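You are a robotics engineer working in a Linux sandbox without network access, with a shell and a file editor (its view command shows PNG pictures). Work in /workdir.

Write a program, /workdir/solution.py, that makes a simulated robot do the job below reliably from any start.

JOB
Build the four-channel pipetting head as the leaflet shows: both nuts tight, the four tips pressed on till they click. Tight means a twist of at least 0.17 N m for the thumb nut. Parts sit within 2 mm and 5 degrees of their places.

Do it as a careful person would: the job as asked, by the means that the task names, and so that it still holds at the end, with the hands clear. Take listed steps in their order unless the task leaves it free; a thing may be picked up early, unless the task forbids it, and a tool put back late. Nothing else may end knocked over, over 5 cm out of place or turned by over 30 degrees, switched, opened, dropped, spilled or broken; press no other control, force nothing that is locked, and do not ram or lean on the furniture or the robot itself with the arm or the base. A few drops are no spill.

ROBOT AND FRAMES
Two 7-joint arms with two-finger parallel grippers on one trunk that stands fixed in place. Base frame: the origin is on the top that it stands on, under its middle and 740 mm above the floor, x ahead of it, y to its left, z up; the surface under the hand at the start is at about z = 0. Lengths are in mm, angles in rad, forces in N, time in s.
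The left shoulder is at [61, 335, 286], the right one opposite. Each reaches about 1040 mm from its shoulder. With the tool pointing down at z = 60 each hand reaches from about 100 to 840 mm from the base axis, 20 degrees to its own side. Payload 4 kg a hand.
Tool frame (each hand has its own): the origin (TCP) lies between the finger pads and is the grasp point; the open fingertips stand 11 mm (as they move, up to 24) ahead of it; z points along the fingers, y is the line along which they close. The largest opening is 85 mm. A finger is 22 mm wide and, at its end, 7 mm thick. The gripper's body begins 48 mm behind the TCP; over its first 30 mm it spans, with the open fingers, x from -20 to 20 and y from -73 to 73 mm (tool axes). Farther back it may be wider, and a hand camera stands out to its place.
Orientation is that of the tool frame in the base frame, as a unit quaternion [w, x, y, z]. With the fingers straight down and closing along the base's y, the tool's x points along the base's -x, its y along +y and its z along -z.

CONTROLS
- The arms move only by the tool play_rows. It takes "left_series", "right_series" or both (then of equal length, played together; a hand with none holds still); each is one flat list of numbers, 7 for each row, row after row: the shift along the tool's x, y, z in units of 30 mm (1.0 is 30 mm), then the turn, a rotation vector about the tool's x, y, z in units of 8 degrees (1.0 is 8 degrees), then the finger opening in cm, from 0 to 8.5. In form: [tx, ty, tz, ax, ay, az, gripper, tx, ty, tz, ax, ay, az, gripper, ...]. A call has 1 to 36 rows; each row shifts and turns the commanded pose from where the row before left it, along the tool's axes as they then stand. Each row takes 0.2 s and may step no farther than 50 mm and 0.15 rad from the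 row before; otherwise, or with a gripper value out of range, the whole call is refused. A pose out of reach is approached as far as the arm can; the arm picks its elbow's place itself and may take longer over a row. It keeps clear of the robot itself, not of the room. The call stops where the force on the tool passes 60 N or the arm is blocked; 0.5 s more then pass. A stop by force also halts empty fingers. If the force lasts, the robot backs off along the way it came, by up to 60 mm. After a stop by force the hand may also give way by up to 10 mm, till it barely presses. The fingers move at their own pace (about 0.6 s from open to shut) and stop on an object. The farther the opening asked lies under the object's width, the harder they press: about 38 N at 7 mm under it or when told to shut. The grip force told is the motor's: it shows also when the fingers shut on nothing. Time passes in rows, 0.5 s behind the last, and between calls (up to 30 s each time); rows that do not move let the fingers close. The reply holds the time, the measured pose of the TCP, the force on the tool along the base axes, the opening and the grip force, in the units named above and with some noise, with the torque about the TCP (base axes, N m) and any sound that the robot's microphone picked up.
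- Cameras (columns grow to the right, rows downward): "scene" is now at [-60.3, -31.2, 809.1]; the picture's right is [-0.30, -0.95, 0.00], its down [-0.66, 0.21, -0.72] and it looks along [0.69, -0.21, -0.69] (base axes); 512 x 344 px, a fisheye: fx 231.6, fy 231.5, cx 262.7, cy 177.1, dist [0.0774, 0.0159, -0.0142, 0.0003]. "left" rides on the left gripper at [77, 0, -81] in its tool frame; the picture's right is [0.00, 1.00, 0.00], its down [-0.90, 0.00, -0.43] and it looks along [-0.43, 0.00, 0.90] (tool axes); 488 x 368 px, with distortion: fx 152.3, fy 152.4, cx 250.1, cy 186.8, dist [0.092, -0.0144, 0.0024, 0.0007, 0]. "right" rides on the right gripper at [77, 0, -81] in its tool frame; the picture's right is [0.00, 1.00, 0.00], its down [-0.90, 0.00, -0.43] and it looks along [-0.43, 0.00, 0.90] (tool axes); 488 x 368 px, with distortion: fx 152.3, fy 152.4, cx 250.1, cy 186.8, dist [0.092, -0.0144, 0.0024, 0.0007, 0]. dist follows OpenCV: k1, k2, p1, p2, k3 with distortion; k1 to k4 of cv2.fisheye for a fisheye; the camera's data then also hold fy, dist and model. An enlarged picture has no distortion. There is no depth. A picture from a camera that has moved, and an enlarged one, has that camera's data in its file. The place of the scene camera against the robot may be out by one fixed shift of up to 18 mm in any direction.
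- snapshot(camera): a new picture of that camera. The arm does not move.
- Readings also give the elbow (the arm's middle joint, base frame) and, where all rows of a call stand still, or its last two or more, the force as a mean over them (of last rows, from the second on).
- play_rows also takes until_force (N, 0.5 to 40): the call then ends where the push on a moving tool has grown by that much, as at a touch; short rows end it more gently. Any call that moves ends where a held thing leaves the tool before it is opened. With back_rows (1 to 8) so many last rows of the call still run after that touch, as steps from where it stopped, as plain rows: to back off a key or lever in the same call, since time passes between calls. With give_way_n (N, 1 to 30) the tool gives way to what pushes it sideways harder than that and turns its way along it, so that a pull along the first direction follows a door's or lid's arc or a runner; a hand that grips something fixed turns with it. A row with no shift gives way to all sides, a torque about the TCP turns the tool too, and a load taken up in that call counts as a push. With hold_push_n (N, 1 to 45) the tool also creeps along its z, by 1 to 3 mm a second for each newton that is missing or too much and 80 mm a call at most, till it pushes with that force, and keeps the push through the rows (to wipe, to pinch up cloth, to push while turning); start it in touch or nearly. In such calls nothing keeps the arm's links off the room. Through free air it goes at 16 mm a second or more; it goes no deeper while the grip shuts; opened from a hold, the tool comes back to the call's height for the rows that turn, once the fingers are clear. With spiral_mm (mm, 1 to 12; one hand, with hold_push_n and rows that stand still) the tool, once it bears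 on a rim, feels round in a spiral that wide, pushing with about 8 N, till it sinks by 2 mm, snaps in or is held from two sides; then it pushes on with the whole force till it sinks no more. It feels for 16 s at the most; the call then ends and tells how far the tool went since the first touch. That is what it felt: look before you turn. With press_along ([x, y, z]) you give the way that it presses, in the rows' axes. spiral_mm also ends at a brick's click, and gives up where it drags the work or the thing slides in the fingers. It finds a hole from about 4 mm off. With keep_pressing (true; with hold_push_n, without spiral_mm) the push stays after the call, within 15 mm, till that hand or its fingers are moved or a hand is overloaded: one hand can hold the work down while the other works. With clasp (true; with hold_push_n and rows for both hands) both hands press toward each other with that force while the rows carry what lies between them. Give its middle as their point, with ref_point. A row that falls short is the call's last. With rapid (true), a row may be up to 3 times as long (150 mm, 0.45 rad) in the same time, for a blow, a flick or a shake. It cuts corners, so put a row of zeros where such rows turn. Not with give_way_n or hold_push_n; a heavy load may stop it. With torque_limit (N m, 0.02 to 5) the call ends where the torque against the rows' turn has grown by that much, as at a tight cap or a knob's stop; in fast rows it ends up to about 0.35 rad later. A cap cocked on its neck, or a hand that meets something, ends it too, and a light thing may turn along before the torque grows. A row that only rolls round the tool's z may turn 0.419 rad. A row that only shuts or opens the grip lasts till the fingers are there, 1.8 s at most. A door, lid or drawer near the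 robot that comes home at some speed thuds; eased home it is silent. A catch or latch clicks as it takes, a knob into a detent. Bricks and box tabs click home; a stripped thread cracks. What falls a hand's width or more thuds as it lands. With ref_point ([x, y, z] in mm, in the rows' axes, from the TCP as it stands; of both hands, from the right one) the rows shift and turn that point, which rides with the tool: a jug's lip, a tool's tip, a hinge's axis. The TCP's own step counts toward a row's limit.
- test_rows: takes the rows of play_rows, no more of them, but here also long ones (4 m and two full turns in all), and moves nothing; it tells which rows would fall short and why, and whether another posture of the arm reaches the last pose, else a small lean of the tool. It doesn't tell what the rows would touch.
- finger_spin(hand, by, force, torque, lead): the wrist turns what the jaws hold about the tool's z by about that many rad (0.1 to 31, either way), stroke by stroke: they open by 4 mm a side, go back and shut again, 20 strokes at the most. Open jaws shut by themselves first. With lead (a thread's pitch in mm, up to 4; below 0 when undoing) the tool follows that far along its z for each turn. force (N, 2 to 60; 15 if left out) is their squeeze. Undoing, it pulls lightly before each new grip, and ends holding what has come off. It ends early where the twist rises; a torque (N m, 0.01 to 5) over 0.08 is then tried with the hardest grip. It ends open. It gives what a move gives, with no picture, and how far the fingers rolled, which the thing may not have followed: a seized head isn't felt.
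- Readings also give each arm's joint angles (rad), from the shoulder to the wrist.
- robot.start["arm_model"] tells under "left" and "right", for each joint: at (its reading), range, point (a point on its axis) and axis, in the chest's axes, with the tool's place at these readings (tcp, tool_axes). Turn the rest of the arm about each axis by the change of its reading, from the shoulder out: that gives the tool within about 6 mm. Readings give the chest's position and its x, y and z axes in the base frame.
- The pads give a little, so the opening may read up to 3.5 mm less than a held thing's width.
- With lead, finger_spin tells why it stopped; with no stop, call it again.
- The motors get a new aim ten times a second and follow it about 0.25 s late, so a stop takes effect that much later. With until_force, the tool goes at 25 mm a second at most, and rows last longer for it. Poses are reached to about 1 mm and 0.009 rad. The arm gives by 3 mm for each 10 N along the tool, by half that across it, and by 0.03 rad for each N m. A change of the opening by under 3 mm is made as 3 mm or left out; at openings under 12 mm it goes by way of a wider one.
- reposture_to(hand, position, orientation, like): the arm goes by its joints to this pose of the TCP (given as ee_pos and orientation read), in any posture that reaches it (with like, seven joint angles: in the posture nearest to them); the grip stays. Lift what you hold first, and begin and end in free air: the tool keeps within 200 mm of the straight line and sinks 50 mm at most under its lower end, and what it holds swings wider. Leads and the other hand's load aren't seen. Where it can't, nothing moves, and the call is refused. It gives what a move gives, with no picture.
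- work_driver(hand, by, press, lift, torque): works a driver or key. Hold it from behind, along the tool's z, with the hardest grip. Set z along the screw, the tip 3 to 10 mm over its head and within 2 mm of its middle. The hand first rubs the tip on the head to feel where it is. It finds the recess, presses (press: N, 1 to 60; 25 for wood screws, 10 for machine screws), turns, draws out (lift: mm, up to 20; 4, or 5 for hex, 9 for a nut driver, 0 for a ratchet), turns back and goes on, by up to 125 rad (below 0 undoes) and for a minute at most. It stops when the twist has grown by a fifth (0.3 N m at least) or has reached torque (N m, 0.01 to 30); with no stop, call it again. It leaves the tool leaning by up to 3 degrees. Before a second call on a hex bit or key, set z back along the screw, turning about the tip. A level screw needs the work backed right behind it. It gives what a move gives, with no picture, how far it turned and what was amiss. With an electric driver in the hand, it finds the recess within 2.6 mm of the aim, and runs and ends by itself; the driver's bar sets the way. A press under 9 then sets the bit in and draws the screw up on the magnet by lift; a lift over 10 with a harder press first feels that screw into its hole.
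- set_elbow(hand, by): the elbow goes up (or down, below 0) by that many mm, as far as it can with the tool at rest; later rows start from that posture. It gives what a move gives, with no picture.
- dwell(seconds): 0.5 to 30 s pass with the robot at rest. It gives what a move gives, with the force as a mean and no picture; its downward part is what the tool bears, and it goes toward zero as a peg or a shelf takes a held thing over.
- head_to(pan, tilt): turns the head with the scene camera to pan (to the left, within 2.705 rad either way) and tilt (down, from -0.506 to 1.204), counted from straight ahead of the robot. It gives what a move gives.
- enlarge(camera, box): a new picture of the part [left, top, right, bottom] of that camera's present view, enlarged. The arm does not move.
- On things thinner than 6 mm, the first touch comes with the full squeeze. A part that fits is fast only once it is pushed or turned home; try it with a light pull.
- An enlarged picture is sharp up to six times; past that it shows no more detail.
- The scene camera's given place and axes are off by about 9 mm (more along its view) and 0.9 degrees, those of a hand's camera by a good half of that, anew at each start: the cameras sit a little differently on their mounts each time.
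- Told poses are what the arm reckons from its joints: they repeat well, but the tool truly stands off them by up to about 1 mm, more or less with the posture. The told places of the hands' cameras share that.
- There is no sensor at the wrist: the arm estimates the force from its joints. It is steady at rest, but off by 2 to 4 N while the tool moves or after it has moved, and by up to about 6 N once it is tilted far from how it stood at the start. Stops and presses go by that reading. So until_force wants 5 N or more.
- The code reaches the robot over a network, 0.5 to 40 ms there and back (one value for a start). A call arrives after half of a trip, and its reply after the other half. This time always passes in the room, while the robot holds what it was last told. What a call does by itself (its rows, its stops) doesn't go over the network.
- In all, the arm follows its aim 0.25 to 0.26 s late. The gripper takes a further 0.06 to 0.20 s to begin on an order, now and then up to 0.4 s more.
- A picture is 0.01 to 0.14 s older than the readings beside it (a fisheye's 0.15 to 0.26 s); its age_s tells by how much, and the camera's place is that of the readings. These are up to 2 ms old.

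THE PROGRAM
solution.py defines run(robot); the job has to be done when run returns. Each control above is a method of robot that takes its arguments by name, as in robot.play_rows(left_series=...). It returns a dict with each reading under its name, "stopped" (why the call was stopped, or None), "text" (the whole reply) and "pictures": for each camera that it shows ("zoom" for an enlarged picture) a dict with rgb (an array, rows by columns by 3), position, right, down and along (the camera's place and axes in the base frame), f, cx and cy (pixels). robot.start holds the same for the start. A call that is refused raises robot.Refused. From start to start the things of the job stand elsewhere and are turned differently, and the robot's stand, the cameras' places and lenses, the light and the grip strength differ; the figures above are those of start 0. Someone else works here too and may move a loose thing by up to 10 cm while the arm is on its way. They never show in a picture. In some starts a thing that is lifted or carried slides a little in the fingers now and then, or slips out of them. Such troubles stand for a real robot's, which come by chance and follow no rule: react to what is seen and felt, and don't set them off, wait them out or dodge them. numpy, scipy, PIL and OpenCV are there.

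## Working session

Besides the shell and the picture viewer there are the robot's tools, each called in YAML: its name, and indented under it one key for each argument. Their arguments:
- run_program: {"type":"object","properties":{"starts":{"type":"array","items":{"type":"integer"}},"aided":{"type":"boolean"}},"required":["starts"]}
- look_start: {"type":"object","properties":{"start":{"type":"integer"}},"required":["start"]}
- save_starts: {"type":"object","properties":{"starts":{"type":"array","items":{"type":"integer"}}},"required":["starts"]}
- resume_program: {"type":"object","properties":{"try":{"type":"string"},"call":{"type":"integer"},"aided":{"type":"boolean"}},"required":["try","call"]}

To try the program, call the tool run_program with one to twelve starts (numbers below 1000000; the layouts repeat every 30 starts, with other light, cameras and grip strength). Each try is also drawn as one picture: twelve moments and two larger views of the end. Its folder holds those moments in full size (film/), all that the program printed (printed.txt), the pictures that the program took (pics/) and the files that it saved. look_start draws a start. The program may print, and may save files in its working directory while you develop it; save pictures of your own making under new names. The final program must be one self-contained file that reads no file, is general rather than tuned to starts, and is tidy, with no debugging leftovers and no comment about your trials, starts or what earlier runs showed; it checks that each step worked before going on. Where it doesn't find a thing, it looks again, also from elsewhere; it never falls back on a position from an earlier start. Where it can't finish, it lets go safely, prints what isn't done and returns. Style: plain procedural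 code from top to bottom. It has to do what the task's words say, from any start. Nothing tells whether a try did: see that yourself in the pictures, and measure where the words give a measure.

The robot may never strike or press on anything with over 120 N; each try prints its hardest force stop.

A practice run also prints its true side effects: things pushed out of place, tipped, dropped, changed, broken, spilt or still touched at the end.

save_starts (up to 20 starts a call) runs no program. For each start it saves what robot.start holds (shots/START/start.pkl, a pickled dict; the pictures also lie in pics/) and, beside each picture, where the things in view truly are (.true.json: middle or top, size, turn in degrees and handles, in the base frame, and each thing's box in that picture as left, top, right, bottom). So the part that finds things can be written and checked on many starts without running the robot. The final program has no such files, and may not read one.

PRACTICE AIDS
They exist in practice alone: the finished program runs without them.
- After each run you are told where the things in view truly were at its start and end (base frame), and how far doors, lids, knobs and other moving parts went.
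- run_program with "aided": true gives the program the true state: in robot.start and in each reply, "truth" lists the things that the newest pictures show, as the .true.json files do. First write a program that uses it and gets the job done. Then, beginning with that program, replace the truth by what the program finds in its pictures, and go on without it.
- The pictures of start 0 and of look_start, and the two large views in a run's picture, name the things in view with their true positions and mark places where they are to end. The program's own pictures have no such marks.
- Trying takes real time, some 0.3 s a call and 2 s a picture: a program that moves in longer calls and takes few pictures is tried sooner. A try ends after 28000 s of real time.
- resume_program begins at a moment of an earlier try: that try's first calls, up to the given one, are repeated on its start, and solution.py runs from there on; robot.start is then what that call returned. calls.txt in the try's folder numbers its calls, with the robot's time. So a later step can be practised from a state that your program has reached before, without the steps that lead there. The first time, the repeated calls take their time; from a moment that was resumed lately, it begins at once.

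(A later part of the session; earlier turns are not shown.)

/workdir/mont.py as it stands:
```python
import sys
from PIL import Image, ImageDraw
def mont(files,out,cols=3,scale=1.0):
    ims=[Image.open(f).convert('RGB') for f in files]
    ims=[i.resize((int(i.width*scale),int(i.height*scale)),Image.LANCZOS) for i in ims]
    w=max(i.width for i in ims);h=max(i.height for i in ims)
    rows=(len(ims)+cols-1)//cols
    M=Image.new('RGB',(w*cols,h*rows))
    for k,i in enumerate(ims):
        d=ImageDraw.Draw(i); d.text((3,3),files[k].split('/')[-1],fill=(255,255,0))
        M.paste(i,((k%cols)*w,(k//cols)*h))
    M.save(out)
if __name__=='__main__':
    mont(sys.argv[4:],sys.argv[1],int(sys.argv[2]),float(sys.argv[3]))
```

View /tmp/m.png

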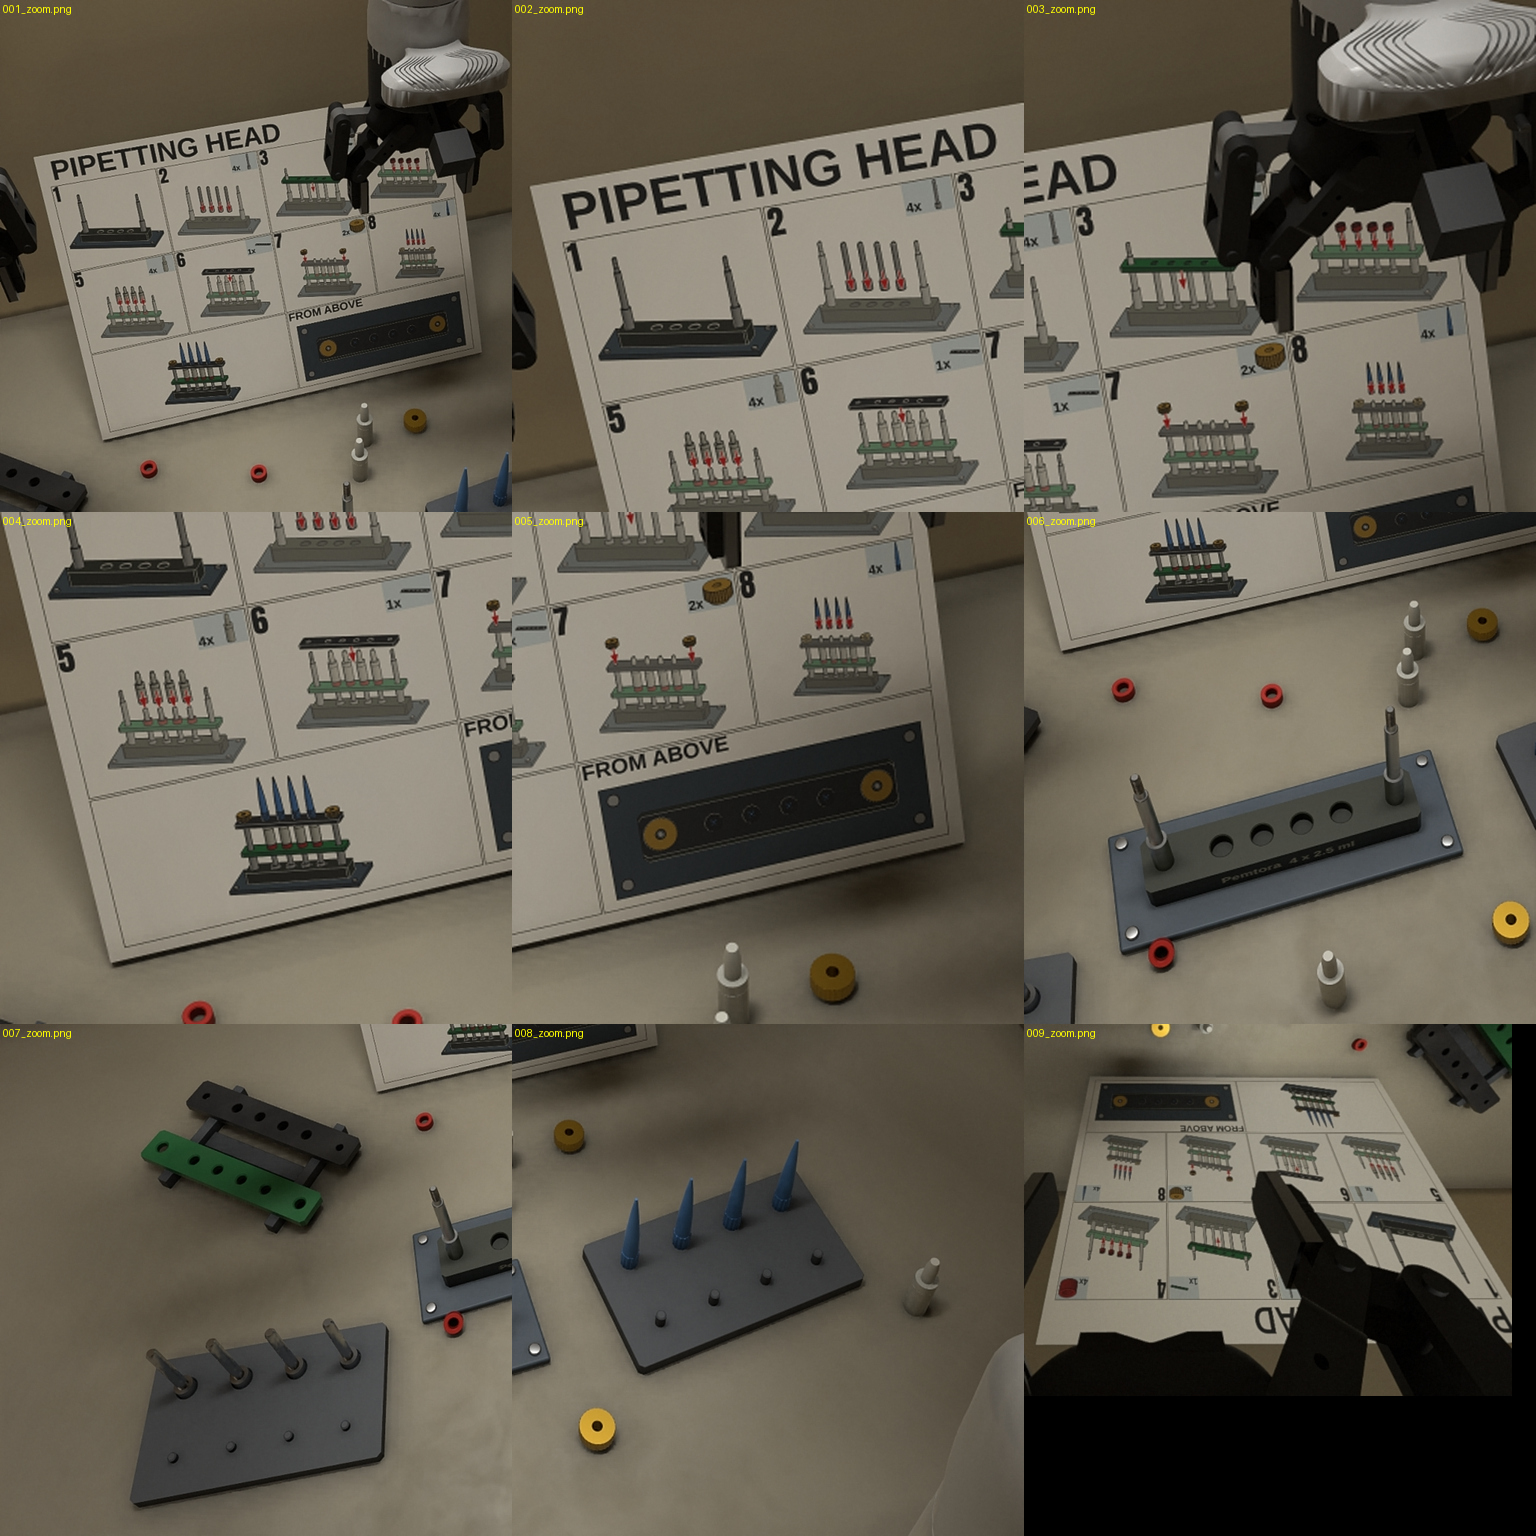

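```bash
cd /workdir; ls shots/1 shots/1/pics; python3 mont.py /tmp/m.png 3 1.0 shots/{1,2,3,4,5,6,7,8,9}/pics/000_scene.png;  python3 mont.py /tmp/m2.png 3 1.0 shots/{10,11,12,13,14,15,16,17,18}/pics/000_scene.png
python3 - <<'E'
import json,pickle,glob
for s in range(20):
    d=pickle.load(open(f'shots/{s}/start.pkl','rb'))
    print('==',s,d['left_ee_pos'],d['right_ee_pos'],d['head pan, tilt'],d['chest position'],d['pictures']['scene']['position'],d['pictures']['scene']['f'],d['pictures']['left']['f'],d['pictures']['left']['rgb'].shape,d['pictures']['scene']['rgb'].shape)
    T={}
    for c in ['scene','left','right']:
        for t in json.load(open(f'shots/{s}/pics/000_{c}.true.json'))['things']:
            T[(t['name'],tuple(t['centre']))]=t
    by={}
    for k,t in T.items(): by.setdefault(k[0],[]).append(t)
    for n in sorted(by):
        print('  ',n,by[n][0]['size'],[(tuple(int(x) for x in t['centre']),int(t['yaw']) if 'plate' in n else '',t['tilt'] if t['tilt'] else '') for t in by[n]])
E
```

```text
shots/1:
pics
start.pkl

shots/1/pics:
000_left.json
000_left.png
000_left.true.json
000_right.json
000_right.png
000_right.true.json
000_scene.json
000_scene.png
000_scene.true.json
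== 0 [439.1, 136.0, 338.3] [492.6, -230.6, 305.1] [-0.304, 0.766] [-0.0, 0.0, 285.7] [-60.3 -31.2 809.1] 231.6 152.3 (368, 488, 3) (344, 512, 3)
   clamp plate [184.0, 30.0, 8.0] [((516, 186, 18), -128, '')]
   cylinder [16.0, 16.0, 63.0] [((255, -422, 32), '', ''), ((418, -157, 32), '', ''), ((228, -55, 32), '', ''), ((456, -173, 32), '', '')]
   guide plate [184.0, 30.0, 8.0] [((469, 223, 18), -128, '')]
   pipette tip [13.0, 12.0, 84.0] [((341, -235, 54), '', ''), ((345, -277, 54), '', ''), ((349, -319, 54), '', '')]
   piston [14.0, 14.0, 83.0] [((291, 253, 46), '', ''), ((286, 211, 46), '', ''), ((281, 169, 46), '', ''), ((276, 128, 46), '', '')]
   seal ring [16.0, 15.0, 9.0] [((282, 45, 8), '', 36), ((447, -59, 5), '', ''), ((484, 47, 5), '', '')]
== 1 [510.7, 364.1, 312.9] [365.7, -86.0, 360.2] [-0.319, 1.031] [0.1, -0.2, 285.8] [-80.7 -26.2 784.1] 231.6 152.3 (368, 488, 3) (344, 512, 3)
   clamp plate [184.0, 30.0, 8.0] [((449, 275, 18), -115, '')]
   cylinder [16.0, 16.0, 63.0] [((449, 67, 32), '', ''), ((333, 180, 32), '', ''), ((392, -243, 32), '', ''), ((487, -136, 32), '', '')]
   guide plate [184.0, 30.0, 8.0] [((394, 301, 18), -115, '')]
   pipette tip [13.0, 12.0, 84.0] [((327, -119, 54), '', ''), ((323, -161, 54), '', '')]
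   piston [14.0, 14.0, 83.0] [((274, 328, 46), '', ''), ((257, 290, 46), '', ''), ((240, 251, 46), '', ''), ((224, 213, 46), '', '')]
   seal ring [16.0, 15.0, 9.0] [((634, 213, 5), '', ''), ((383, 108, 8), '', 90), ((530, 268, 5), '', ''), ((417, 15, 5), '', '')]
== 2 [454.9, 63.7, 362.5] [511.3, -403.6, 315.4] [-0.059, 0.892] [-0.2, -0.1, 285.7] [-65.   -5.7 796.4] 231.6 152.3 (368, 488, 3) (344, 512, 3)
   clamp plate [184.0, 30.0, 8.0] [((509, 81, 18), -97, '')]
   cylinder [16.0, 16.0, 63.0] [((403, -427, 32), '', ''), ((498, -273, 32), '', ''), ((266, -184, 32), '', ''), ((276, -513, 32), '', '')]
   guide plate [184.0, 30.0, 8.0] [((449, 89, 18), -97, '')]
   pipette tip [13.0, 12.0, 84.0] [((336, -324, 54), '', ''), ((337, -366, 54), '', ''), ((338, -408, 54), '', '')]
   piston [14.0, 14.0, 83.0] [((357, 181, 46), '', ''), ((358, 139, 46), '', ''), ((359, 97, 46), '', ''), ((360, 55, 46), '', '')]
   seal ring [16.0, 15.0, 9.0] [((327, 106, 17), '', ''), ((226, -119, 5), '', ''), ((457, -216, 5), '', '')]
== 3 [303.8, 222.4, 407.2] [433.0, -154.8, 353.4] [-0.119, 1.002] [0.1, -0.1, 285.6] [-74.4 -10.2 786.5] 231.6 152.3 (368, 488, 3) (344, 512, 3)
   clamp plate [184.0, 30.0, 8.0] [((490, 195, 18), -90, '')]
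   cylinder [16.0, 16.0, 63.0] [((184, -14, 32), '', ''), ((269, -91, 32), '', ''), ((294, -29, 40), '', ''), ((504, -184, 32), '', '')]
   guide plate [184.0, 30.0, 8.0] [((430, 195, 18), -90, '')]
   pipette tip [13.0, 12.0, 84.0] [((293, -268, 54), '', ''), ((274, -306, 54), '', '')]
   piston [14.0, 14.0, 83.0] [((364, 297, 46), '', ''), ((362, 255, 46), '', ''), ((361, 213, 46), '', ''), ((359, 171, 46), '', '')]
   seal ring [16.0, 15.0, 9.0] [((266, 59, 5), '', 180), ((125, 197, 5), '', ''), ((614, 128, 5), '', ''), ((404, 3, 5), '', '')]
== 4 [434.9, 149.1, 341.7] [338.6, -164.7, 408.3] [-0.216, 1.051] [0.0, 0.0, 285.9] [-80.2 -17.5 782.4] 231.6 152.3 (368, 488, 3) (344, 512, 3)
   clamp plate [184.0, 30.0, 8.0] [((465, 189, 18), -97, '')]
   cylinder [16.0, 16.0, 63.0] [((375, -352, 8), '', 90), ((408, -98, 32), '', ''), ((199, -298, 32), '', ''), ((378, -306, 32), '', '')]
   guide plate [184.0, 30.0, 8.0] [((406, 196, 18), -97, '')]
   pipette tip [13.0, 12.0, 84.0] [((304, -214, 54), '', ''), ((308, -256, 54), '', '')]
   piston [14.0, 14.0, 83.0] [((308, 256, 46), '', ''), ((303, 214, 46), '', ''), ((298, 173, 46), '', ''), ((293, 131, 46), '', '')]
   seal ring [16.0, 15.0, 9.0] [((373, 3, 5), '', ''), ((194, -60, 5), '', ''), ((114, 209, 5), '', ''), ((261, 363, 5), '', '')]
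== 5 [439.1, 321.1, 363.3] [373.6, -42.9, 409.6] [-0.227, 0.883] [-0.0, 0.0, 285.9] [-66.5 -21.7 797.4] 231.6 152.3 (368, 488, 3) (344, 512, 3)
   clamp plate [184.0, 30.0, 8.0] [((545, 296, 18), -104, '')]
   cylinder [16.0, 16.0, 63.0] [((426, -225, 32), '', ''), ((254, -225, 32), '', ''), ((456, -175, 32), '', ''), ((361, 39, 40), '', '')]
   guide plate [184.0, 30.0, 8.0] [((487, 310, 18), -104, '')]
   pipette tip [13.0, 12.0, 84.0] [((400, -147, 54), '', ''), ((394, -188, 54), '', '')]
   piston [14.0, 14.0, 83.0] [((292, 284, 46), '', ''), ((272, 247, 46), '', ''), ((251, 210, 46), '', ''), ((231, 173, 46), '', '')]
   seal ring [16.0, 15.0, 9.0] [((234, 63, 5), '', ''), ((382, 210, 5), '', ''), ((368, 486, 5), '', ''), ((495, 130, 5), '', '')]
== 6 [348.2, 142.2, 407.4] [491.8, -232.5, 307.6] [-0.136, 1.052] [-0.0, -0.1, 285.8] [-79.2 -11.1 782.2] 231.6 152.3 (368, 488, 3) (344, 512, 3)
   clamp plate [184.0, 30.0, 8.0] [((393, 73, 18), -99, '')]
   cylinder [16.0, 16.0, 63.0] [((341, -311, 32), '', ''), ((115, -93, 32), '', '')]
   guide plate [184.0, 30.0, 8.0] [((334, 83, 18), -99, '')]
   pipette tip [13.0, 12.0, 84.0] [((248, -315, 54), '', ''), ((260, -355, 54), '', ''), ((272, -395, 54), '', ''), ((283, -436, 54), '', '')]
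   piston [14.0, 14.0, 83.0] [((240, 170, 46), '', ''), ((241, 128, 46), '', ''), ((242, 86, 46), '', ''), ((243, 44, 46), '', '')]
   seal ring [16.0, 15.0, 9.0] [((70, 66, 5), '', ''), ((256, 281, 5), '', ''), ((139, -229, 5), '', ''), ((100, -142, 5), '', '')]
== 7 [536.7, 84.1, 326.3] [396.2, -418.8, 362.6] [-0.344, 0.942] [0.2, -0.0, 285.8] [-74.1 -30.8 791.7] 231.6 152.3 (368, 488, 3) (344, 512, 3)
   clamp plate [184.0, 30.0, 8.0] [((354, 121, 18), -55, '')]
   cylinder [16.0, 16.0, 63.0] [((331, -212, 32), '', ''), ((373, -212, 32), '', ''), ((282, -104, 32), '', ''), ((375, -328, 32), '', '')]
   guide plate [184.0, 30.0, 8.0] [((304, 87, 18), -55, '')]
   pipette tip [13.0, 12.0, 84.0] [((272, -356, 54), '', ''), ((262, -396, 54), '', ''), ((252, -437, 54), '', ''), ((242, -478, 54), '', '')]
   piston [14.0, 14.0, 83.0] [((163, 45, 46), '', ''), ((154, 4, 46), '', ''), ((145, -37, 46), '', '')]
   seal ring [16.0, 15.0, 9.0] [((376, -38, 5), '', ''), ((322, -143, 5), '', '')]
   thumb nut [24.0, 24.0, 14.0] [((329, -47, 7), '', '')]
== 8 [439.5, 321.4, 374.6] [366.0, -86.1, 363.7] [0.318, 0.972] [-0.1, 0.1, 285.8] [-75.7  27.6 789.1] 231.6 152.3 (368, 488, 3) (344, 512, 3)
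   clamp plate [184.0, 30.0, 8.0] [((459, 257, 18), -108, '')]
   cylinder [16.0, 16.0, 63.0] [((336, 44, 32), '', ''), ((173, -92, 32), '', ''), ((200, -10, 32), '', ''), ((219, -357, 32), '', '')]
   guide plate [184.0, 30.0, 8.0] [((402, 276, 18), -108, '')]
   pipette tip [13.0, 12.0, 84.0] [((223, -170, 54), '', ''), ((218, -212, 54), '', '')]
   piston [14.0, 14.0, 83.0] [((258, 300, 46), '', ''), ((262, 258, 46), '', ''), ((266, 216, 46), '', ''), ((270, 174, 46), '', '')]
   seal ring [16.0, 15.0, 9.0] [((145, 176, 5), '', ''), ((407, 49, 5), '', ''), ((250, 23, 13), '', ''), ((338, 338, 5), '', '')]
== 9 [459.8, 8.1, 389.8] [300.3, -227.3, 409.0] [-0.082, 1.051] [0.1, -0.0, 285.7] [-78.6  -6.6 782.4] 231.6 152.3 (368, 488, 3) (344, 512, 3)
   clamp plate [184.0, 30.0, 8.0] [((519, 74, 18), -89, '')]
   cylinder [16.0, 16.0, 63.0] [((382, -354, 32), '', ''), ((411, -166, 32), '', ''), ((345, -162, 32), '', ''), ((205, -273, 32), '', '')]
   guide plate [184.0, 30.0, 8.0] [((459, 73, 18), -89, '')]
   pipette tip [13.0, 12.0, 84.0] [((289, -326, 54), '', ''), ((294, -368, 54), '', '')]
   piston [14.0, 14.0, 83.0] [((221, 163, 46), '', ''), ((224, 121, 46), '', ''), ((226, 79, 46), '', ''), ((228, 37, 46), '', '')]
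   seal ring [16.0, 15.0, 9.0] [((379, -71, 5), '', ''), ((18, -87, 5), '', ''), ((197, -48, 5), '', ''), ((360, -112, 5), '', '')]
== 10 [368.2, 79.2, 352.5] [370.7, -273.0, 388.8] [-0.075, 1.075] [0.1, 0.0, 285.7] [-80.8  -6.  780.4] 231.6 152.3 (368, 488, 3) (344, 512, 3)
   clamp plate [184.0, 30.0, 8.0] [((497, 138, 18), -70, '')]
   cylinder [16.0, 16.0, 63.0] [((289, -464, 32), '', ''), ((212, -143, 32), '', ''), ((407, -430, 32), '', ''), ((472, -162, 32), '', '')]
   guide plate [184.0, 30.0, 8.0] [((440, 118, 18), -70, '')]
   pipette tip [13.0, 12.0, 84.0] [((352, -279, 54), '', ''), ((349, -321, 54), '', '')]
   piston [14.0, 14.0, 83.0] [((297, 206, 46), '', ''), ((305, 165, 46), '', ''), ((313, 124, 46), '', ''), ((321, 82, 46), '', '')]
   seal ring [16.0, 15.0, 9.0] [((161, 64, 5), '', ''), ((330, 15, 13), '', ''), ((257, 48, 17), '', ''), ((420, -131, 5), '', '')]
== 11 [412.7, 202.7, 357.7] [426.9, -169.1, 336.0] [-0.208, 1.194] [0.0, 0.1, 285.8] [-93.7 -14.  771.7] 231.6 152.3 (368, 488, 3) (344, 512, 3)
   clamp plate [184.0, 30.0, 8.0] [((429, 217, 18), -79, '')]
   cylinder [16.0, 16.0, 63.0] [((454, -98, 32), '', ''), ((461, 38, 32), '', ''), ((218, -195, 44), '', ''), ((424, -55, 32), '', '')]
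   guide plate [184.0, 30.0, 8.0] [((370, 206, 18), -79, '')]
   pipette tip [13.0, 12.0, 84.0] [((259, -202, 54), '', ''), ((267, -244, 54), '', '')]
   piston [14.0, 14.0, 83.0] [((274, 310, 46), '', ''), ((274, 268, 46), '', ''), ((275, 226, 46), '', ''), ((275, 184, 46), '', '')]
   seal ring [16.0, 15.0, 9.0] [((382, -19, 5), '', ''), ((587, 148, 5), '', ''), ((400, 62, 5), '', ''), ((387, -82, 5), '', '')]
== 12 [365.0, 87.6, 339.4] [453.2, -299.7, 322.1] [0.232, 1.201] [-0.1, 0.0, 285.9] [-94.7  15.5 771.3] 231.6 152.3 (368, 488, 3) (344, 512, 3)
   clamp plate [184.0, 30.0, 8.0] [((514, 176, 18), -98, '')]
   cylinder [16.0, 16.0, 63.0] [((418, -113, 8), '', 90), ((249, -6, 8), '', 90), ((497, -152, 32), '', ''), ((211, -409, 32), '', '')]
   guide plate [184.0, 30.0, 8.0] [((454, 184, 18), -98, '')]
   pipette tip [13.0, 12.0, 84.0] [((227, -212, 54), '', ''), ((242, -252, 54), '', '')]
   piston [14.0, 14.0, 83.0] [((354, 210, 46), '', ''), ((346, 169, 46), '', ''), ((338, 128, 46), '', ''), ((331, 86, 46), '', '')]
   seal ring [16.0, 15.0, 9.0] [((472, -17, 5), '', ''), ((160, -40, 5), '', ''), ((132, 55, 5), '', ''), ((212, -86, 5), '', '')]
== 13 [337.0, 167.6, 390.0] [431.9, -157.8, 317.3] [-0.127, 1.121] [0.1, -0.1, 286.0] [-85.5  -9.5 776.9] 231.6 152.3 (368, 488, 3) (344, 512, 3)
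   clamp plate [184.0, 30.0, 8.0] [((543, 208, 18), -89, '')]
   cylinder [16.0, 16.0, 63.0] [((493, -126, 32), '', ''), ((392, -326, 32), '', ''), ((416, -145, 32), '', ''), ((372, -418, 32), '', '')]
   guide plate [184.0, 30.0, 8.0] [((483, 207, 18), -89, '')]
   pipette tip [13.0, 12.0, 84.0] [((330, -211, 54), '', ''), ((333, -252, 54), '', '')]
   piston [14.0, 14.0, 83.0] [((353, 254, 46), '', ''), ((356, 212, 46), '', ''), ((359, 170, 46), '', ''), ((362, 128, 46), '', '')]
   seal ring [16.0, 15.0, 9.0] [((357, 37, 13), '', ''), ((457, -57, 5), '', ''), ((88, 44, 5), '', ''), ((197, -154, 5), '', '')]
== 14 [367.8, 79.1, 390.6] [410.0, -208.6, 379.4] [-0.408, 0.991] [0.1, -0.1, 285.7] [-80.  -34.6 787.5] 231.6 152.3 (368, 488, 3) (344, 512, 3)
   clamp plate [184.0, 30.0, 8.0] [((488, 146, 18), -80, '')]
   cylinder [16.0, 16.0, 63.0] [((361, 8, 32), '', ''), ((399, -244, 32), '', ''), ((351, -251, 32), '', ''), ((175, -203, 32), '', '')]
   guide plate [184.0, 30.0, 8.0] [((429, 135, 18), -80, '')]
   pipette tip [13.0, 12.0, 84.0] [((259, -320, 54), '', ''), ((252, -361, 54), '', '')]
   piston [14.0, 14.0, 83.0] [((240, 261, 46), '', ''), ((260, 224, 46), '', ''), ((280, 187, 46), '', ''), ((300, 150, 46), '', '')]
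   seal ring [16.0, 15.0, 9.0] [((210, -51, 5), '', ''), ((229, 62, 5), '', ''), ((440, -175, 5), '', ''), ((224, 143, 17), '', '')]
== 15 [504.0, 373.5, 338.7] [371.6, -60.2, 401.3] [-0.408, 0.838] [0.0, -0.0, 285.8] [-68.8 -39.6 801.9] 231.6 152.3 (368, 488, 3) (344, 512, 3)
   clamp plate [184.0, 30.0, 8.0] [((512, 223, 18), -100, '')]
   cylinder [16.0, 16.0, 63.0] [((513, -21, 32), '', ''), ((512, -290, 8), '', 90), ((243, -57, 32), '', ''), ((192, -204, 32), '', '')]
   guide plate [184.0, 30.0, 8.0] [((453, 233, 18), -100, '')]
   pipette tip [13.0, 12.0, 84.0] [((474, -248, 54), '', ''), ((456, -286, 54), '', '')]
   piston [14.0, 14.0, 83.0] [((345, 258, 46), '', ''), ((345, 216, 46), '', ''), ((345, 174, 46), '', ''), ((345, 132, 46), '', '')]
   seal ring [16.0, 15.0, 9.0] [((190, 166, 5), '', ''), ((209, 247, 5), '', ''), ((405, 361, 5), '', ''), ((316, 323, 5), '', '')]
== 16 [360.1, 285.6, 385.6] [373.6, -47.1, 389.3] [-0.086, 1.005] [0.0, 0.1, 285.9] [-74.5  -7.4 786.2] 231.6 152.3 (368, 488, 3) (344, 512, 3)
   clamp plate [184.0, 30.0, 8.0] [((444, 238, 18), -92, '')]
   cylinder [16.0, 16.0, 63.0] [((204, -434, 32), '', ''), ((137, -277, 32), '', ''), ((352, -19, 32), '', ''), ((141, -222, 32), '', '')]
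   guide plate [184.0, 30.0, 8.0] [((384, 240, 18), -92, '')]
   pipette tip [13.0, 12.0, 84.0] [((322, -228, 54), '', ''), ((310, -268, 54), '', '')]
   piston [14.0, 14.0, 83.0] [((295, 258, 46), '', ''), ((295, 216, 46), '', ''), ((295, 174, 46), '', ''), ((295, 132, 46), '', '')]
   seal ring [16.0, 15.0, 9.0] [((334, 270, 8), '', 90), ((92, 200, 5), '', ''), ((175, -12, 5), '', ''), ((348, -132, 5), '', '')]
== 17 [456.7, 54.3, 382.9] [332.5, -317.4, 368.2] [-0.044, 1.061] [0.0, 0.1, 285.9] [-79.4  -3.5 781.5] 231.6 152.3 (368, 488, 3) (344, 512, 3)
   clamp plate [184.0, 30.0, 8.0] [((318, 173, 18), -55, '')]
   cylinder [16.0, 16.0, 63.0] [((216, -141, 32), '', ''), ((634, -352, 32), '', ''), ((600, -231, 32), '', ''), ((294, -405, 8), '', 90)]
   guide plate [184.0, 30.0, 8.0] [((269, 138, 18), -55, '')]
   pipette tip [13.0, 12.0, 84.0] [((330, -292, 54), '', ''), ((365, -315, 54), '', '')]
   piston [14.0, 14.0, 83.0] [((115, 98, 46), '', ''), ((147, 71, 46), '', ''), ((179, 44, 46), '', ''), ((212, 17, 46), '', '')]
   seal ring [16.0, 15.0, 9.0] [((130, 32, 17), '', ''), ((336, -55, 5), '', 180), ((159, -106, 5), '', ''), ((307, 6, 5), '', '')]
== 18 [324.9, 188.8, 407.8] [352.8, -131.4, 396.8] [-0.093, 0.932] [-0.0, 0.0, 285.8] [-68.3  -8.5 792.8] 231.6 152.3 (368, 488, 3) (344, 512, 3)
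   clamp plate [184.0, 30.0, 8.0] [((511, 210, 18), -88, '')]
   cylinder [16.0, 16.0, 63.0] [((477, -169, 32), '', ''), ((430, -54, 32), '', ''), ((263, -7, 32), '', ''), ((256, -173, 32), '', '')]
   guide plate [184.0, 30.0, 8.0] [((451, 207, 18), -88, '')]
   pipette tip [13.0, 12.0, 84.0] [((433, -263, 54), '', ''), ((428, -305, 54), '', '')]
   piston [14.0, 14.0, 83.0] [((267, 259, 46), '', ''), ((276, 218, 46), '', ''), ((285, 177, 46), '', ''), ((294, 136, 46), '', '')]
   seal ring [16.0, 15.0, 9.0] [((437, 43, 5), '', ''), ((448, 12, 5), '', ''), ((191, -26, 5), '', ''), ((278, 349, 5), '', '')]
== 19 [372.1, 268.8, 318.8] [372.7, -48.1, 315.5] [-0.07, 1.035] [0.1, -0.1, 285.7] [-77.   -5.8 783.7] 231.6 152.3 (368, 488, 3) (344, 512, 3)
   clamp plate [184.0, 30.0, 8.0] [((440, 245, 18), -90, '')]
   cylinder [16.0, 16.0, 63.0] [((181, -264, 32), '', ''), ((309, 29, 40), '', ''), ((403, -10, 32), '', ''), ((423, -210, 32), '', '')]
   guide plate [184.0, 30.0, 8.0] [((380, 245, 18), -90, '')]
   pipette tip [13.0, 12.0, 84.0] [((321, -223, 54), '', ''), ((312, -264, 54), '', '')]
   piston [14.0, 14.0, 83.0] [((260, 327, 46), '', ''), ((266, 286, 46), '', ''), ((273, 244, 46), '', ''), ((280, 203, 46), '', '')]
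   seal ring [16.0, 15.0, 9.0] [((377, 34, 5), '', ''), ((329, 267, 5), '', ''), ((221, 65, 5), '', ''), ((525, 208, 5), '', '')]
```

View /tmp/m.png

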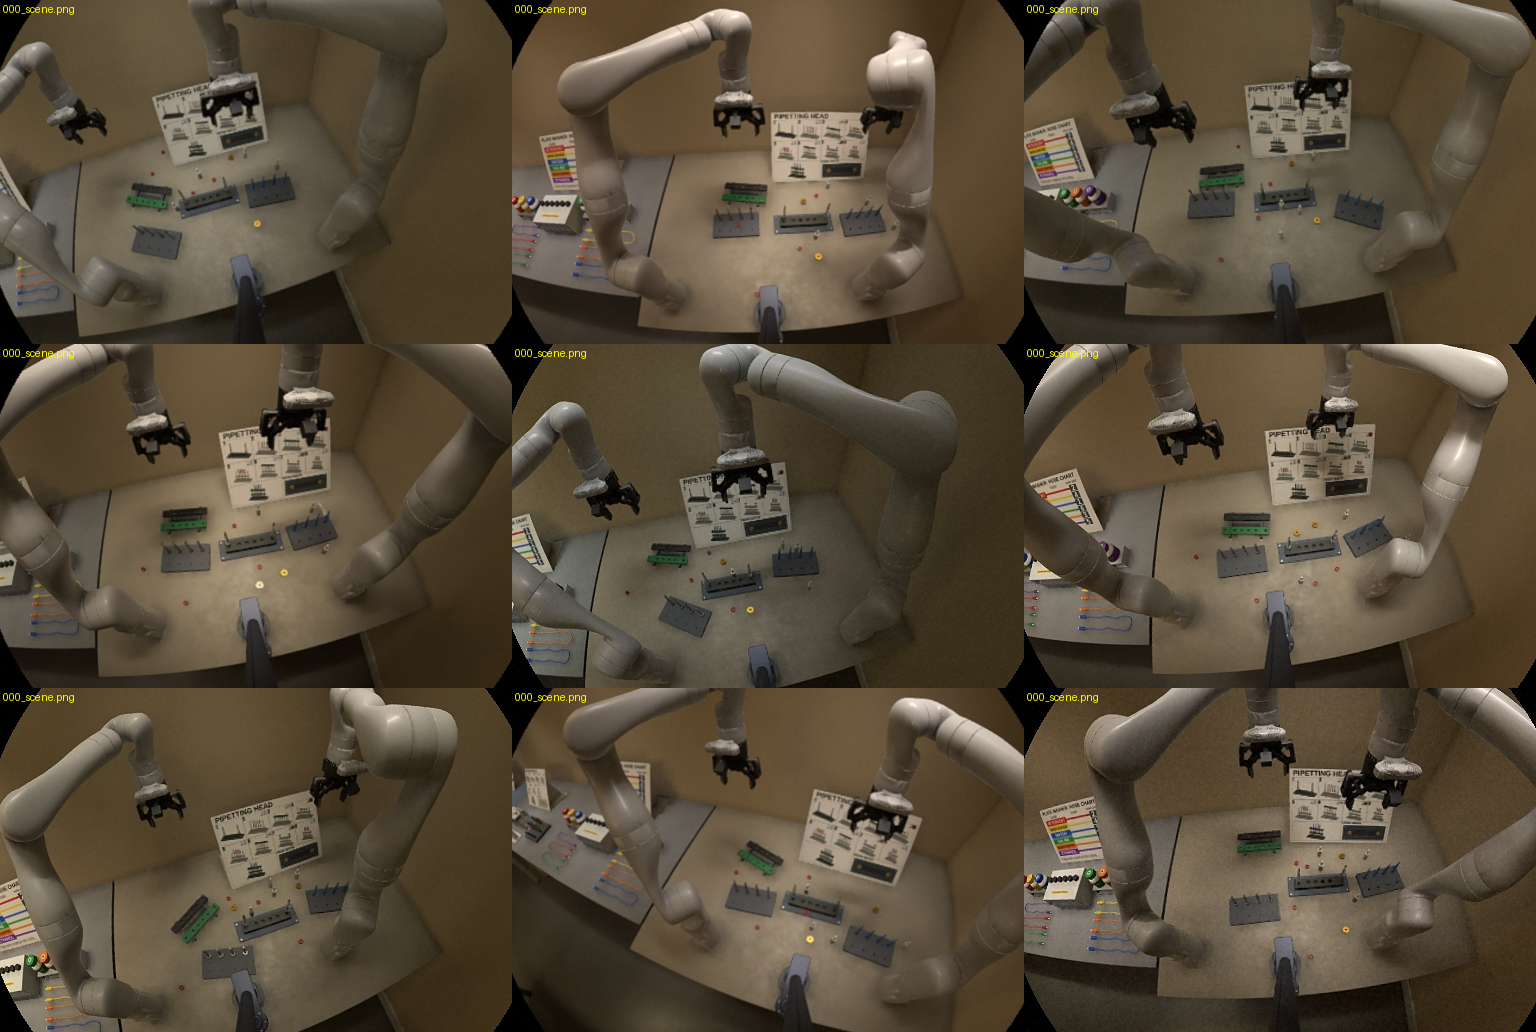

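View /tmp/m2.png

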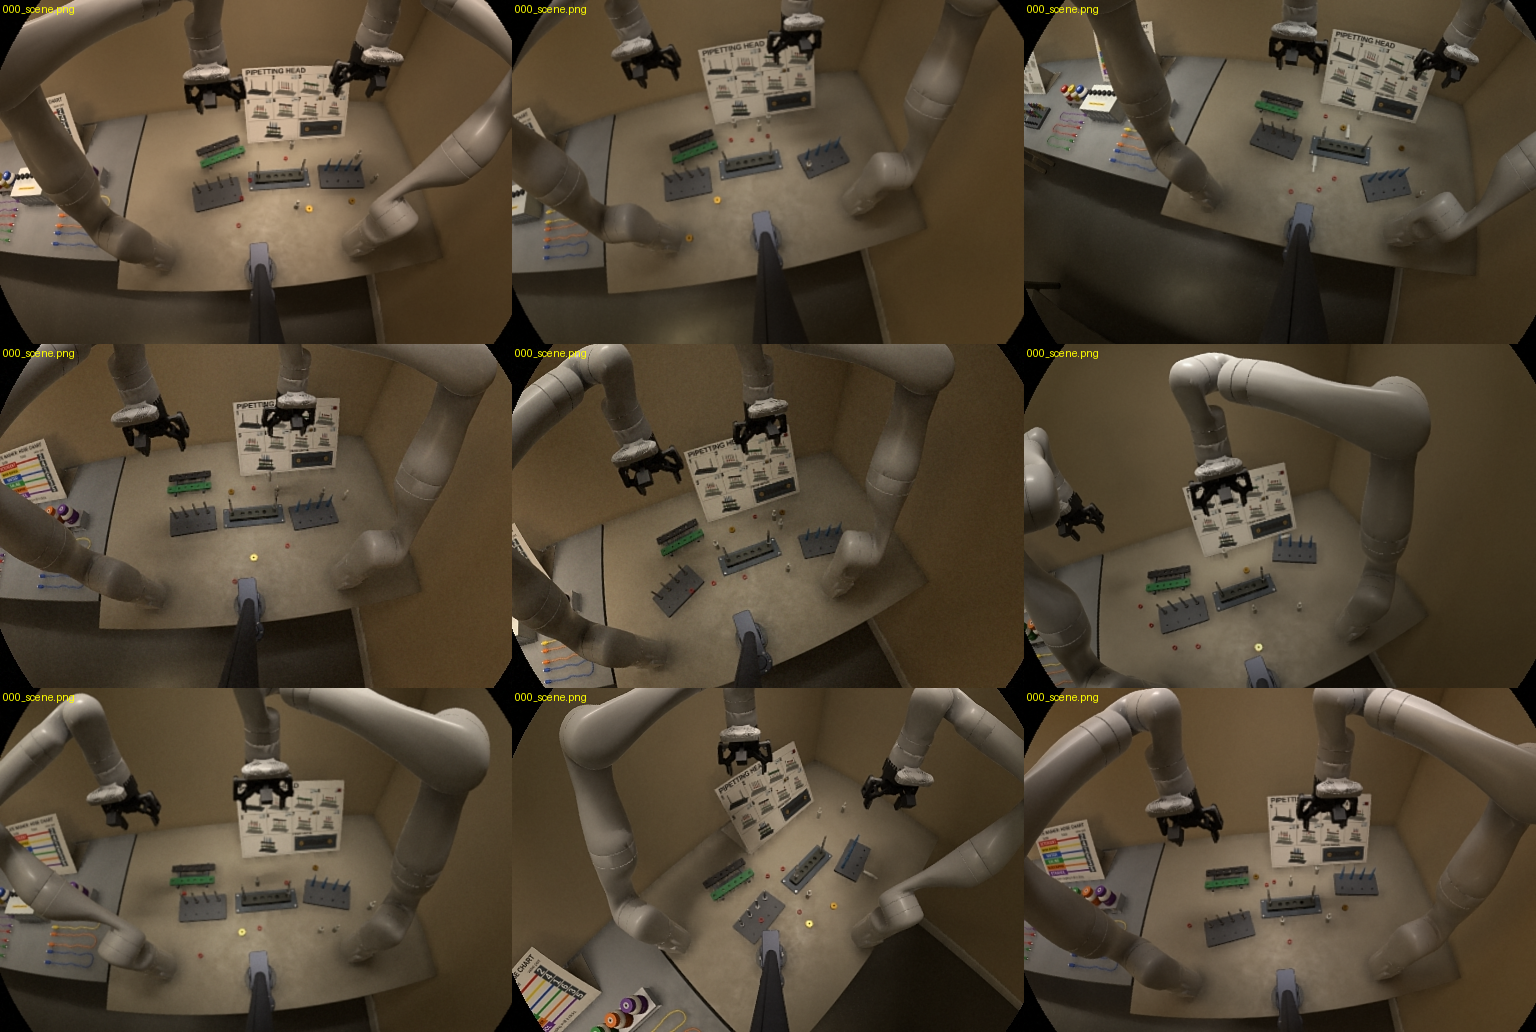

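```bash
mkdir -p /workdir/dev; cd /workdir; mv mont.py dev/; cat > solution.py <<'E'
import numpy as np, pickle, time, os
from scipy.spatial.transform import Rotation as Rot
def pose(r,h):
    q=r[h+'_orientation']
    return np.array(r[h+'_ee_pos']),Rot.from_quat([q[1],q[2],q[3],q[0]]).as_matrix()
def rows(p0,R0,p1,R1,g,step=40,astep=0.13):
    rv=Rot.from_matrix(R0.T@R1).as_rotvec()
    n=int(max(1,np.ceil(np.linalg.norm(p1-p0)/step),np.ceil(np.linalg.norm(rv)/astep)))
    out=[];R=R0
    for i in range(n):
        out+=list(R.T@(p1-p0)/n/30)+list(rv/n/np.radians(8))+[g]
        R=R@Rot.from_rotvec(rv/n).as_matrix()
    return [float(x) for x in out]
D=np.diag([-1.,1,-1])
def run(robot):
    print(os.getcwd())
    r=robot.start
    def go(h,p,R,g=8.5):
        nonlocal r
        p0,R0=pose(r,h)
        t=time.time()
        r=robot.play_rows(**{h+'_series':rows(p0,R0,np.array(p,float),R,g)})
        p1,R1=pose(r,h)
        print(h,p,p1-p,np.round(Rot.from_matrix(R.T@R1).as_rotvec(),4),r['clock'],r['stopped'],list(r['pictures']),round(time.time()-t,2),r[h+'_ft_force'],r[h+'_joint angles'])
    go('left',[400,250,300],D)
    print(r['text'])
    print({k:v for k,v in r.items() if k not in('text','pictures','truth')})
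    for i in range(3):
        r=robot.play_rows(left_series=[0,0,0,0,0,0,8.5]); print(r['left_ee_pos'],r['left_orientation'],r['clock'])
    for i in range(6):
        r=robot.play_rows(left_series=[0.01,0,0,0,0,0,8.5]); print(r['left_ee_pos'],r['left_orientation'],r['clock'])
    for i in range(6):
        r=robot.play_rows(left_series=[-0.01,0,0,0,0,0,8.5]); print(r['left_ee_pos'],r['left_orientation'],r['clock'])
    r=robot.dwell(seconds=1); print(r['left_ee_pos'],r['left_orientation'],r['clock'])
    for i in range(4):
        go('left',[400,260,280],D)
    go('right',[350,-60,300],D)
    go('right',[350,-60,160],D)
    t=time.time()
    r=robot.snapshot(camera='right');print(time.time()-t,r['text'],{k:v for k,v in r['pictures']['right'].items() if k!='rgb'})
    t=time.time()
    r=robot.enlarge(camera='right',box=[124,0,364,184]);print(time.time()-t,r['text'],r.keys())
    r=robot.enlarge(camera='right',box=[204,60,284,120])
    r=robot.enlarge(camera='right',box=[224,80,264,110])
    r=robot.enlarge(camera='right',box=[100,60,400,120])
E
```

```text
(no output)
```

run_program:
  starts: [0]
  aided: true

```text
start 0: the program ran to its end; ended at 20 s after 28 calls; force stops 0; side effects: none; picture: runs/003_start0/film.png
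truly, at the start (base frame, mm): piston middle [291.0, 253.0, 46.0], turned 83.0 degrees; seal ring middle [282.0, 45.0, 8.0], turned -56.0 degrees; cylinder middle [255.0, -422.0, 32.0], turned -51.0 degrees; piston middle [286.0, 211.0, 46.0], turned 83.0 degrees; seal ring middle [447.0, -59.0, 5.0], turned 108.0 degrees; cylinder middle [418.0, -157.0, 32.0], turned -79.0 degrees; piston middle [281.0, 169.0, 46.0], turned 83.0 degrees; cylinder middle [228.0, -55.0, 32.0], turned -164.0 degrees; piston middle [276.0, 128.0, 46.0], turned 83.0 degrees; seal ring middle [484.0, 47.0, 5.0], turned -108.0 degrees; cylinder middle [456.0, -173.0, 32.0], turned -114.0 degrees; guide plate middle [469.0, 223.0, 18.0], turned -128.0 degrees; clamp plate middle [516.0, 186.0, 18.0], turned -128.0 degrees; pipette tip middle [341.0, -235.0, 54.0], turned 95.0 degrees; pipette tip middle [345.0, -277.0, 54.0], turned 95.0 degrees; pipette tip middle [349.0, -319.0, 54.0], turned 95.0 degrees
truly, at the end (base frame, mm): piston middle [291.0, 253.0, 46.0], turned 83.0 degrees; seal ring middle [282.0, 45.0, 8.0], turned -56.0 degrees; cylinder middle [255.0, -422.0, 32.0], turned -51.0 degrees; piston middle [286.0, 211.0, 46.0], turned 83.0 degrees; seal ring middle [447.0, -59.0, 5.0], turned 108.0 degrees; cylinder middle [418.0, -157.0, 32.0], turned -79.0 degrees; piston middle [281.0, 169.0, 46.0], turned 83.0 degrees; cylinder middle [228.0, -55.0, 32.0], turned -164.0 degrees; piston middle [276.0, 128.0, 46.0], turned 83.0 degrees; seal ring middle [484.0, 47.0, 5.0], turned -108.0 degrees; cylinder middle [456.0, -173.0, 32.0], turned -114.0 degrees; guide plate middle [469.0, 223.0, 18.0], turned -128.0 degrees; clamp plate middle [516.0, 186.0, 18.0], turned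 -128.0 degrees; pipette tip middle [341.0, -235.0, 54.0], turned 95.0 degrees; pipette tip middle [345.0, -277.0, 54.0], turned 95.0 degrees; pipette tip middle [349.0, -319.0, 54.0], turned 95.0 degrees
 [240.0, -414.0, 657.2], "left joints allow a turn about the tool's z of": [0.175, -5.934], 'chest position': [-0.0, 0.0, 285.7], 'chest axes': [[1.0, 0.0001, 0.0], [-0.0001, 1.0, 0.0], [0.0, 0.0, 1.0]], 'head pan, tilt': [-0.304, 0.766]}
[400.0, 249.5, 299.9] [-0.001, -0.001, 1.0, 0.0] 2.2
[400.0, 249.5, 299.8] [-0.001, -0.001, 1.0, 0.0] 2.9
[400.0, 249.5, 299.9] [-0.001, -0.001, 1.0, 0.0] 3.7
[400.0, 249.5, 299.9] [-0.001, -0.001, 1.0, 0.0] 4.4
[400.0, 249.5, 299.9] [-0.001, -0.001, 1.0, 0.0] 5.1
[399.1, 249.9, 299.6] [-0.001, -0.001, 1.0, 0.0] 5.8
[399.2, 249.9, 299.7] [-0.001, -0.001, 1.0, 0.0] 6.6
[399.2, 249.9, 299.6] [-0.001, -0.001, 1.0, 0.0] 7.3
[399.2, 249.9, 299.6] [-0.001, -0.001, 1.0, 0.0] 8.0
[399.2, 249.9, 299.6] [-0.001, -0.001, 1.0, 0.0] 8.8
[399.2, 249.9, 299.6] [-0.001, -0.001, 1.0, 0.0] 9.5
[399.2, 249.9, 299.6] [-0.001, -0.001, 1.0, 0.0] 10.2
[399.2, 249.9, 299.6] [-0.001, -0.001, 1.0, 0.0] 10.9
[400.1, 249.7, 299.7] [-0.001, -0.001, 1.0, 0.0] 11.7
[400.0, 249.8, 299.7] [-0.001, -0.001, 1.0, 0.0] 12.4
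[400.0, 249.8, 299.7] [-0.001, -0.001, 1.0, 0.0] 13.9
left [400, 260, 280] [-0.2  0.6 -0.1] [ 0.     0.004 -0.002] 14.7 None [] 0.75 [-0.1, 1.3, -1.3] [-0.202, 0.157, -0.463, 1.798, 0.073, 1.206, 2.859]
left [400, 260, 280] [0.7 0.  0.1] [ 0.004 -0.006  0.006] 15.4 None [] 0.69 [0.3, 1.5, -0.4] [-0.206, 0.152, -0.463, 1.803, 0.072, 1.196, 2.871]
left [400, 260, 280] [-0.2 -0.3  0.2] [-0.008 -0.002 -0.002] 16.1 None [] 1.24 [-0.1, 1.9, -0.5] [-0.194, 0.155, -0.464, 1.799, 0.084, 1.204, 2.845]
left [400, 260, 280] [-0.1 -0.3  0.1] [ 0.     0.002 -0.002] 16.8 None [] 0.65 [0.1, 1.9, -0.6] [-0.201, 0.157, -0.463, 1.798, 0.073, 1.204, 2.855]
right [350, -60, 300] [ 0.   0.3 -0.3] [ 0.    -0.004 -0.002] 18.7 None [] 1.31 [0.2, 0.4, -1.2] [0.016, 0.389, -1.037, 1.604, 0.344, 1.344, 2.044]
right [350, -60, 160] [-0.3 -0.6 -0.4] [0.002 0.004 0.   ] 20.2 None [] 0.94 [0.5, 1.9, -0.5] [0.126, 0.56, -0.902, 1.874, 0.529, 0.969, 1.876]
0.8278865814208984 taken {'position': array([274.6, -60.8, 240.8]), 'right': array([-1.0e-04,  1.0e+00, -1.4e-03]), 'down': array([9.040e-01, 8.000e-04, 4.274e-01]), 'along': array([ 0.4274, -0.0012, -0.904 ]), 'f': 152.3, 'cx': 250.1, 'cy': 186.8, 'fy': 152.4, 'dist': array([ 0.092 , -0.0144,  0.0024,  0.0007,  0.    ]), 'model': 'radial', 'age_s': 0.109}
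0.5137913227081299 2.13 times; it has an f, cx and cy of its own dict_keys(['stopped', 'text', '2.13 times; it has an f, cx and cy of its own', 'truth', 'pictures'])
```

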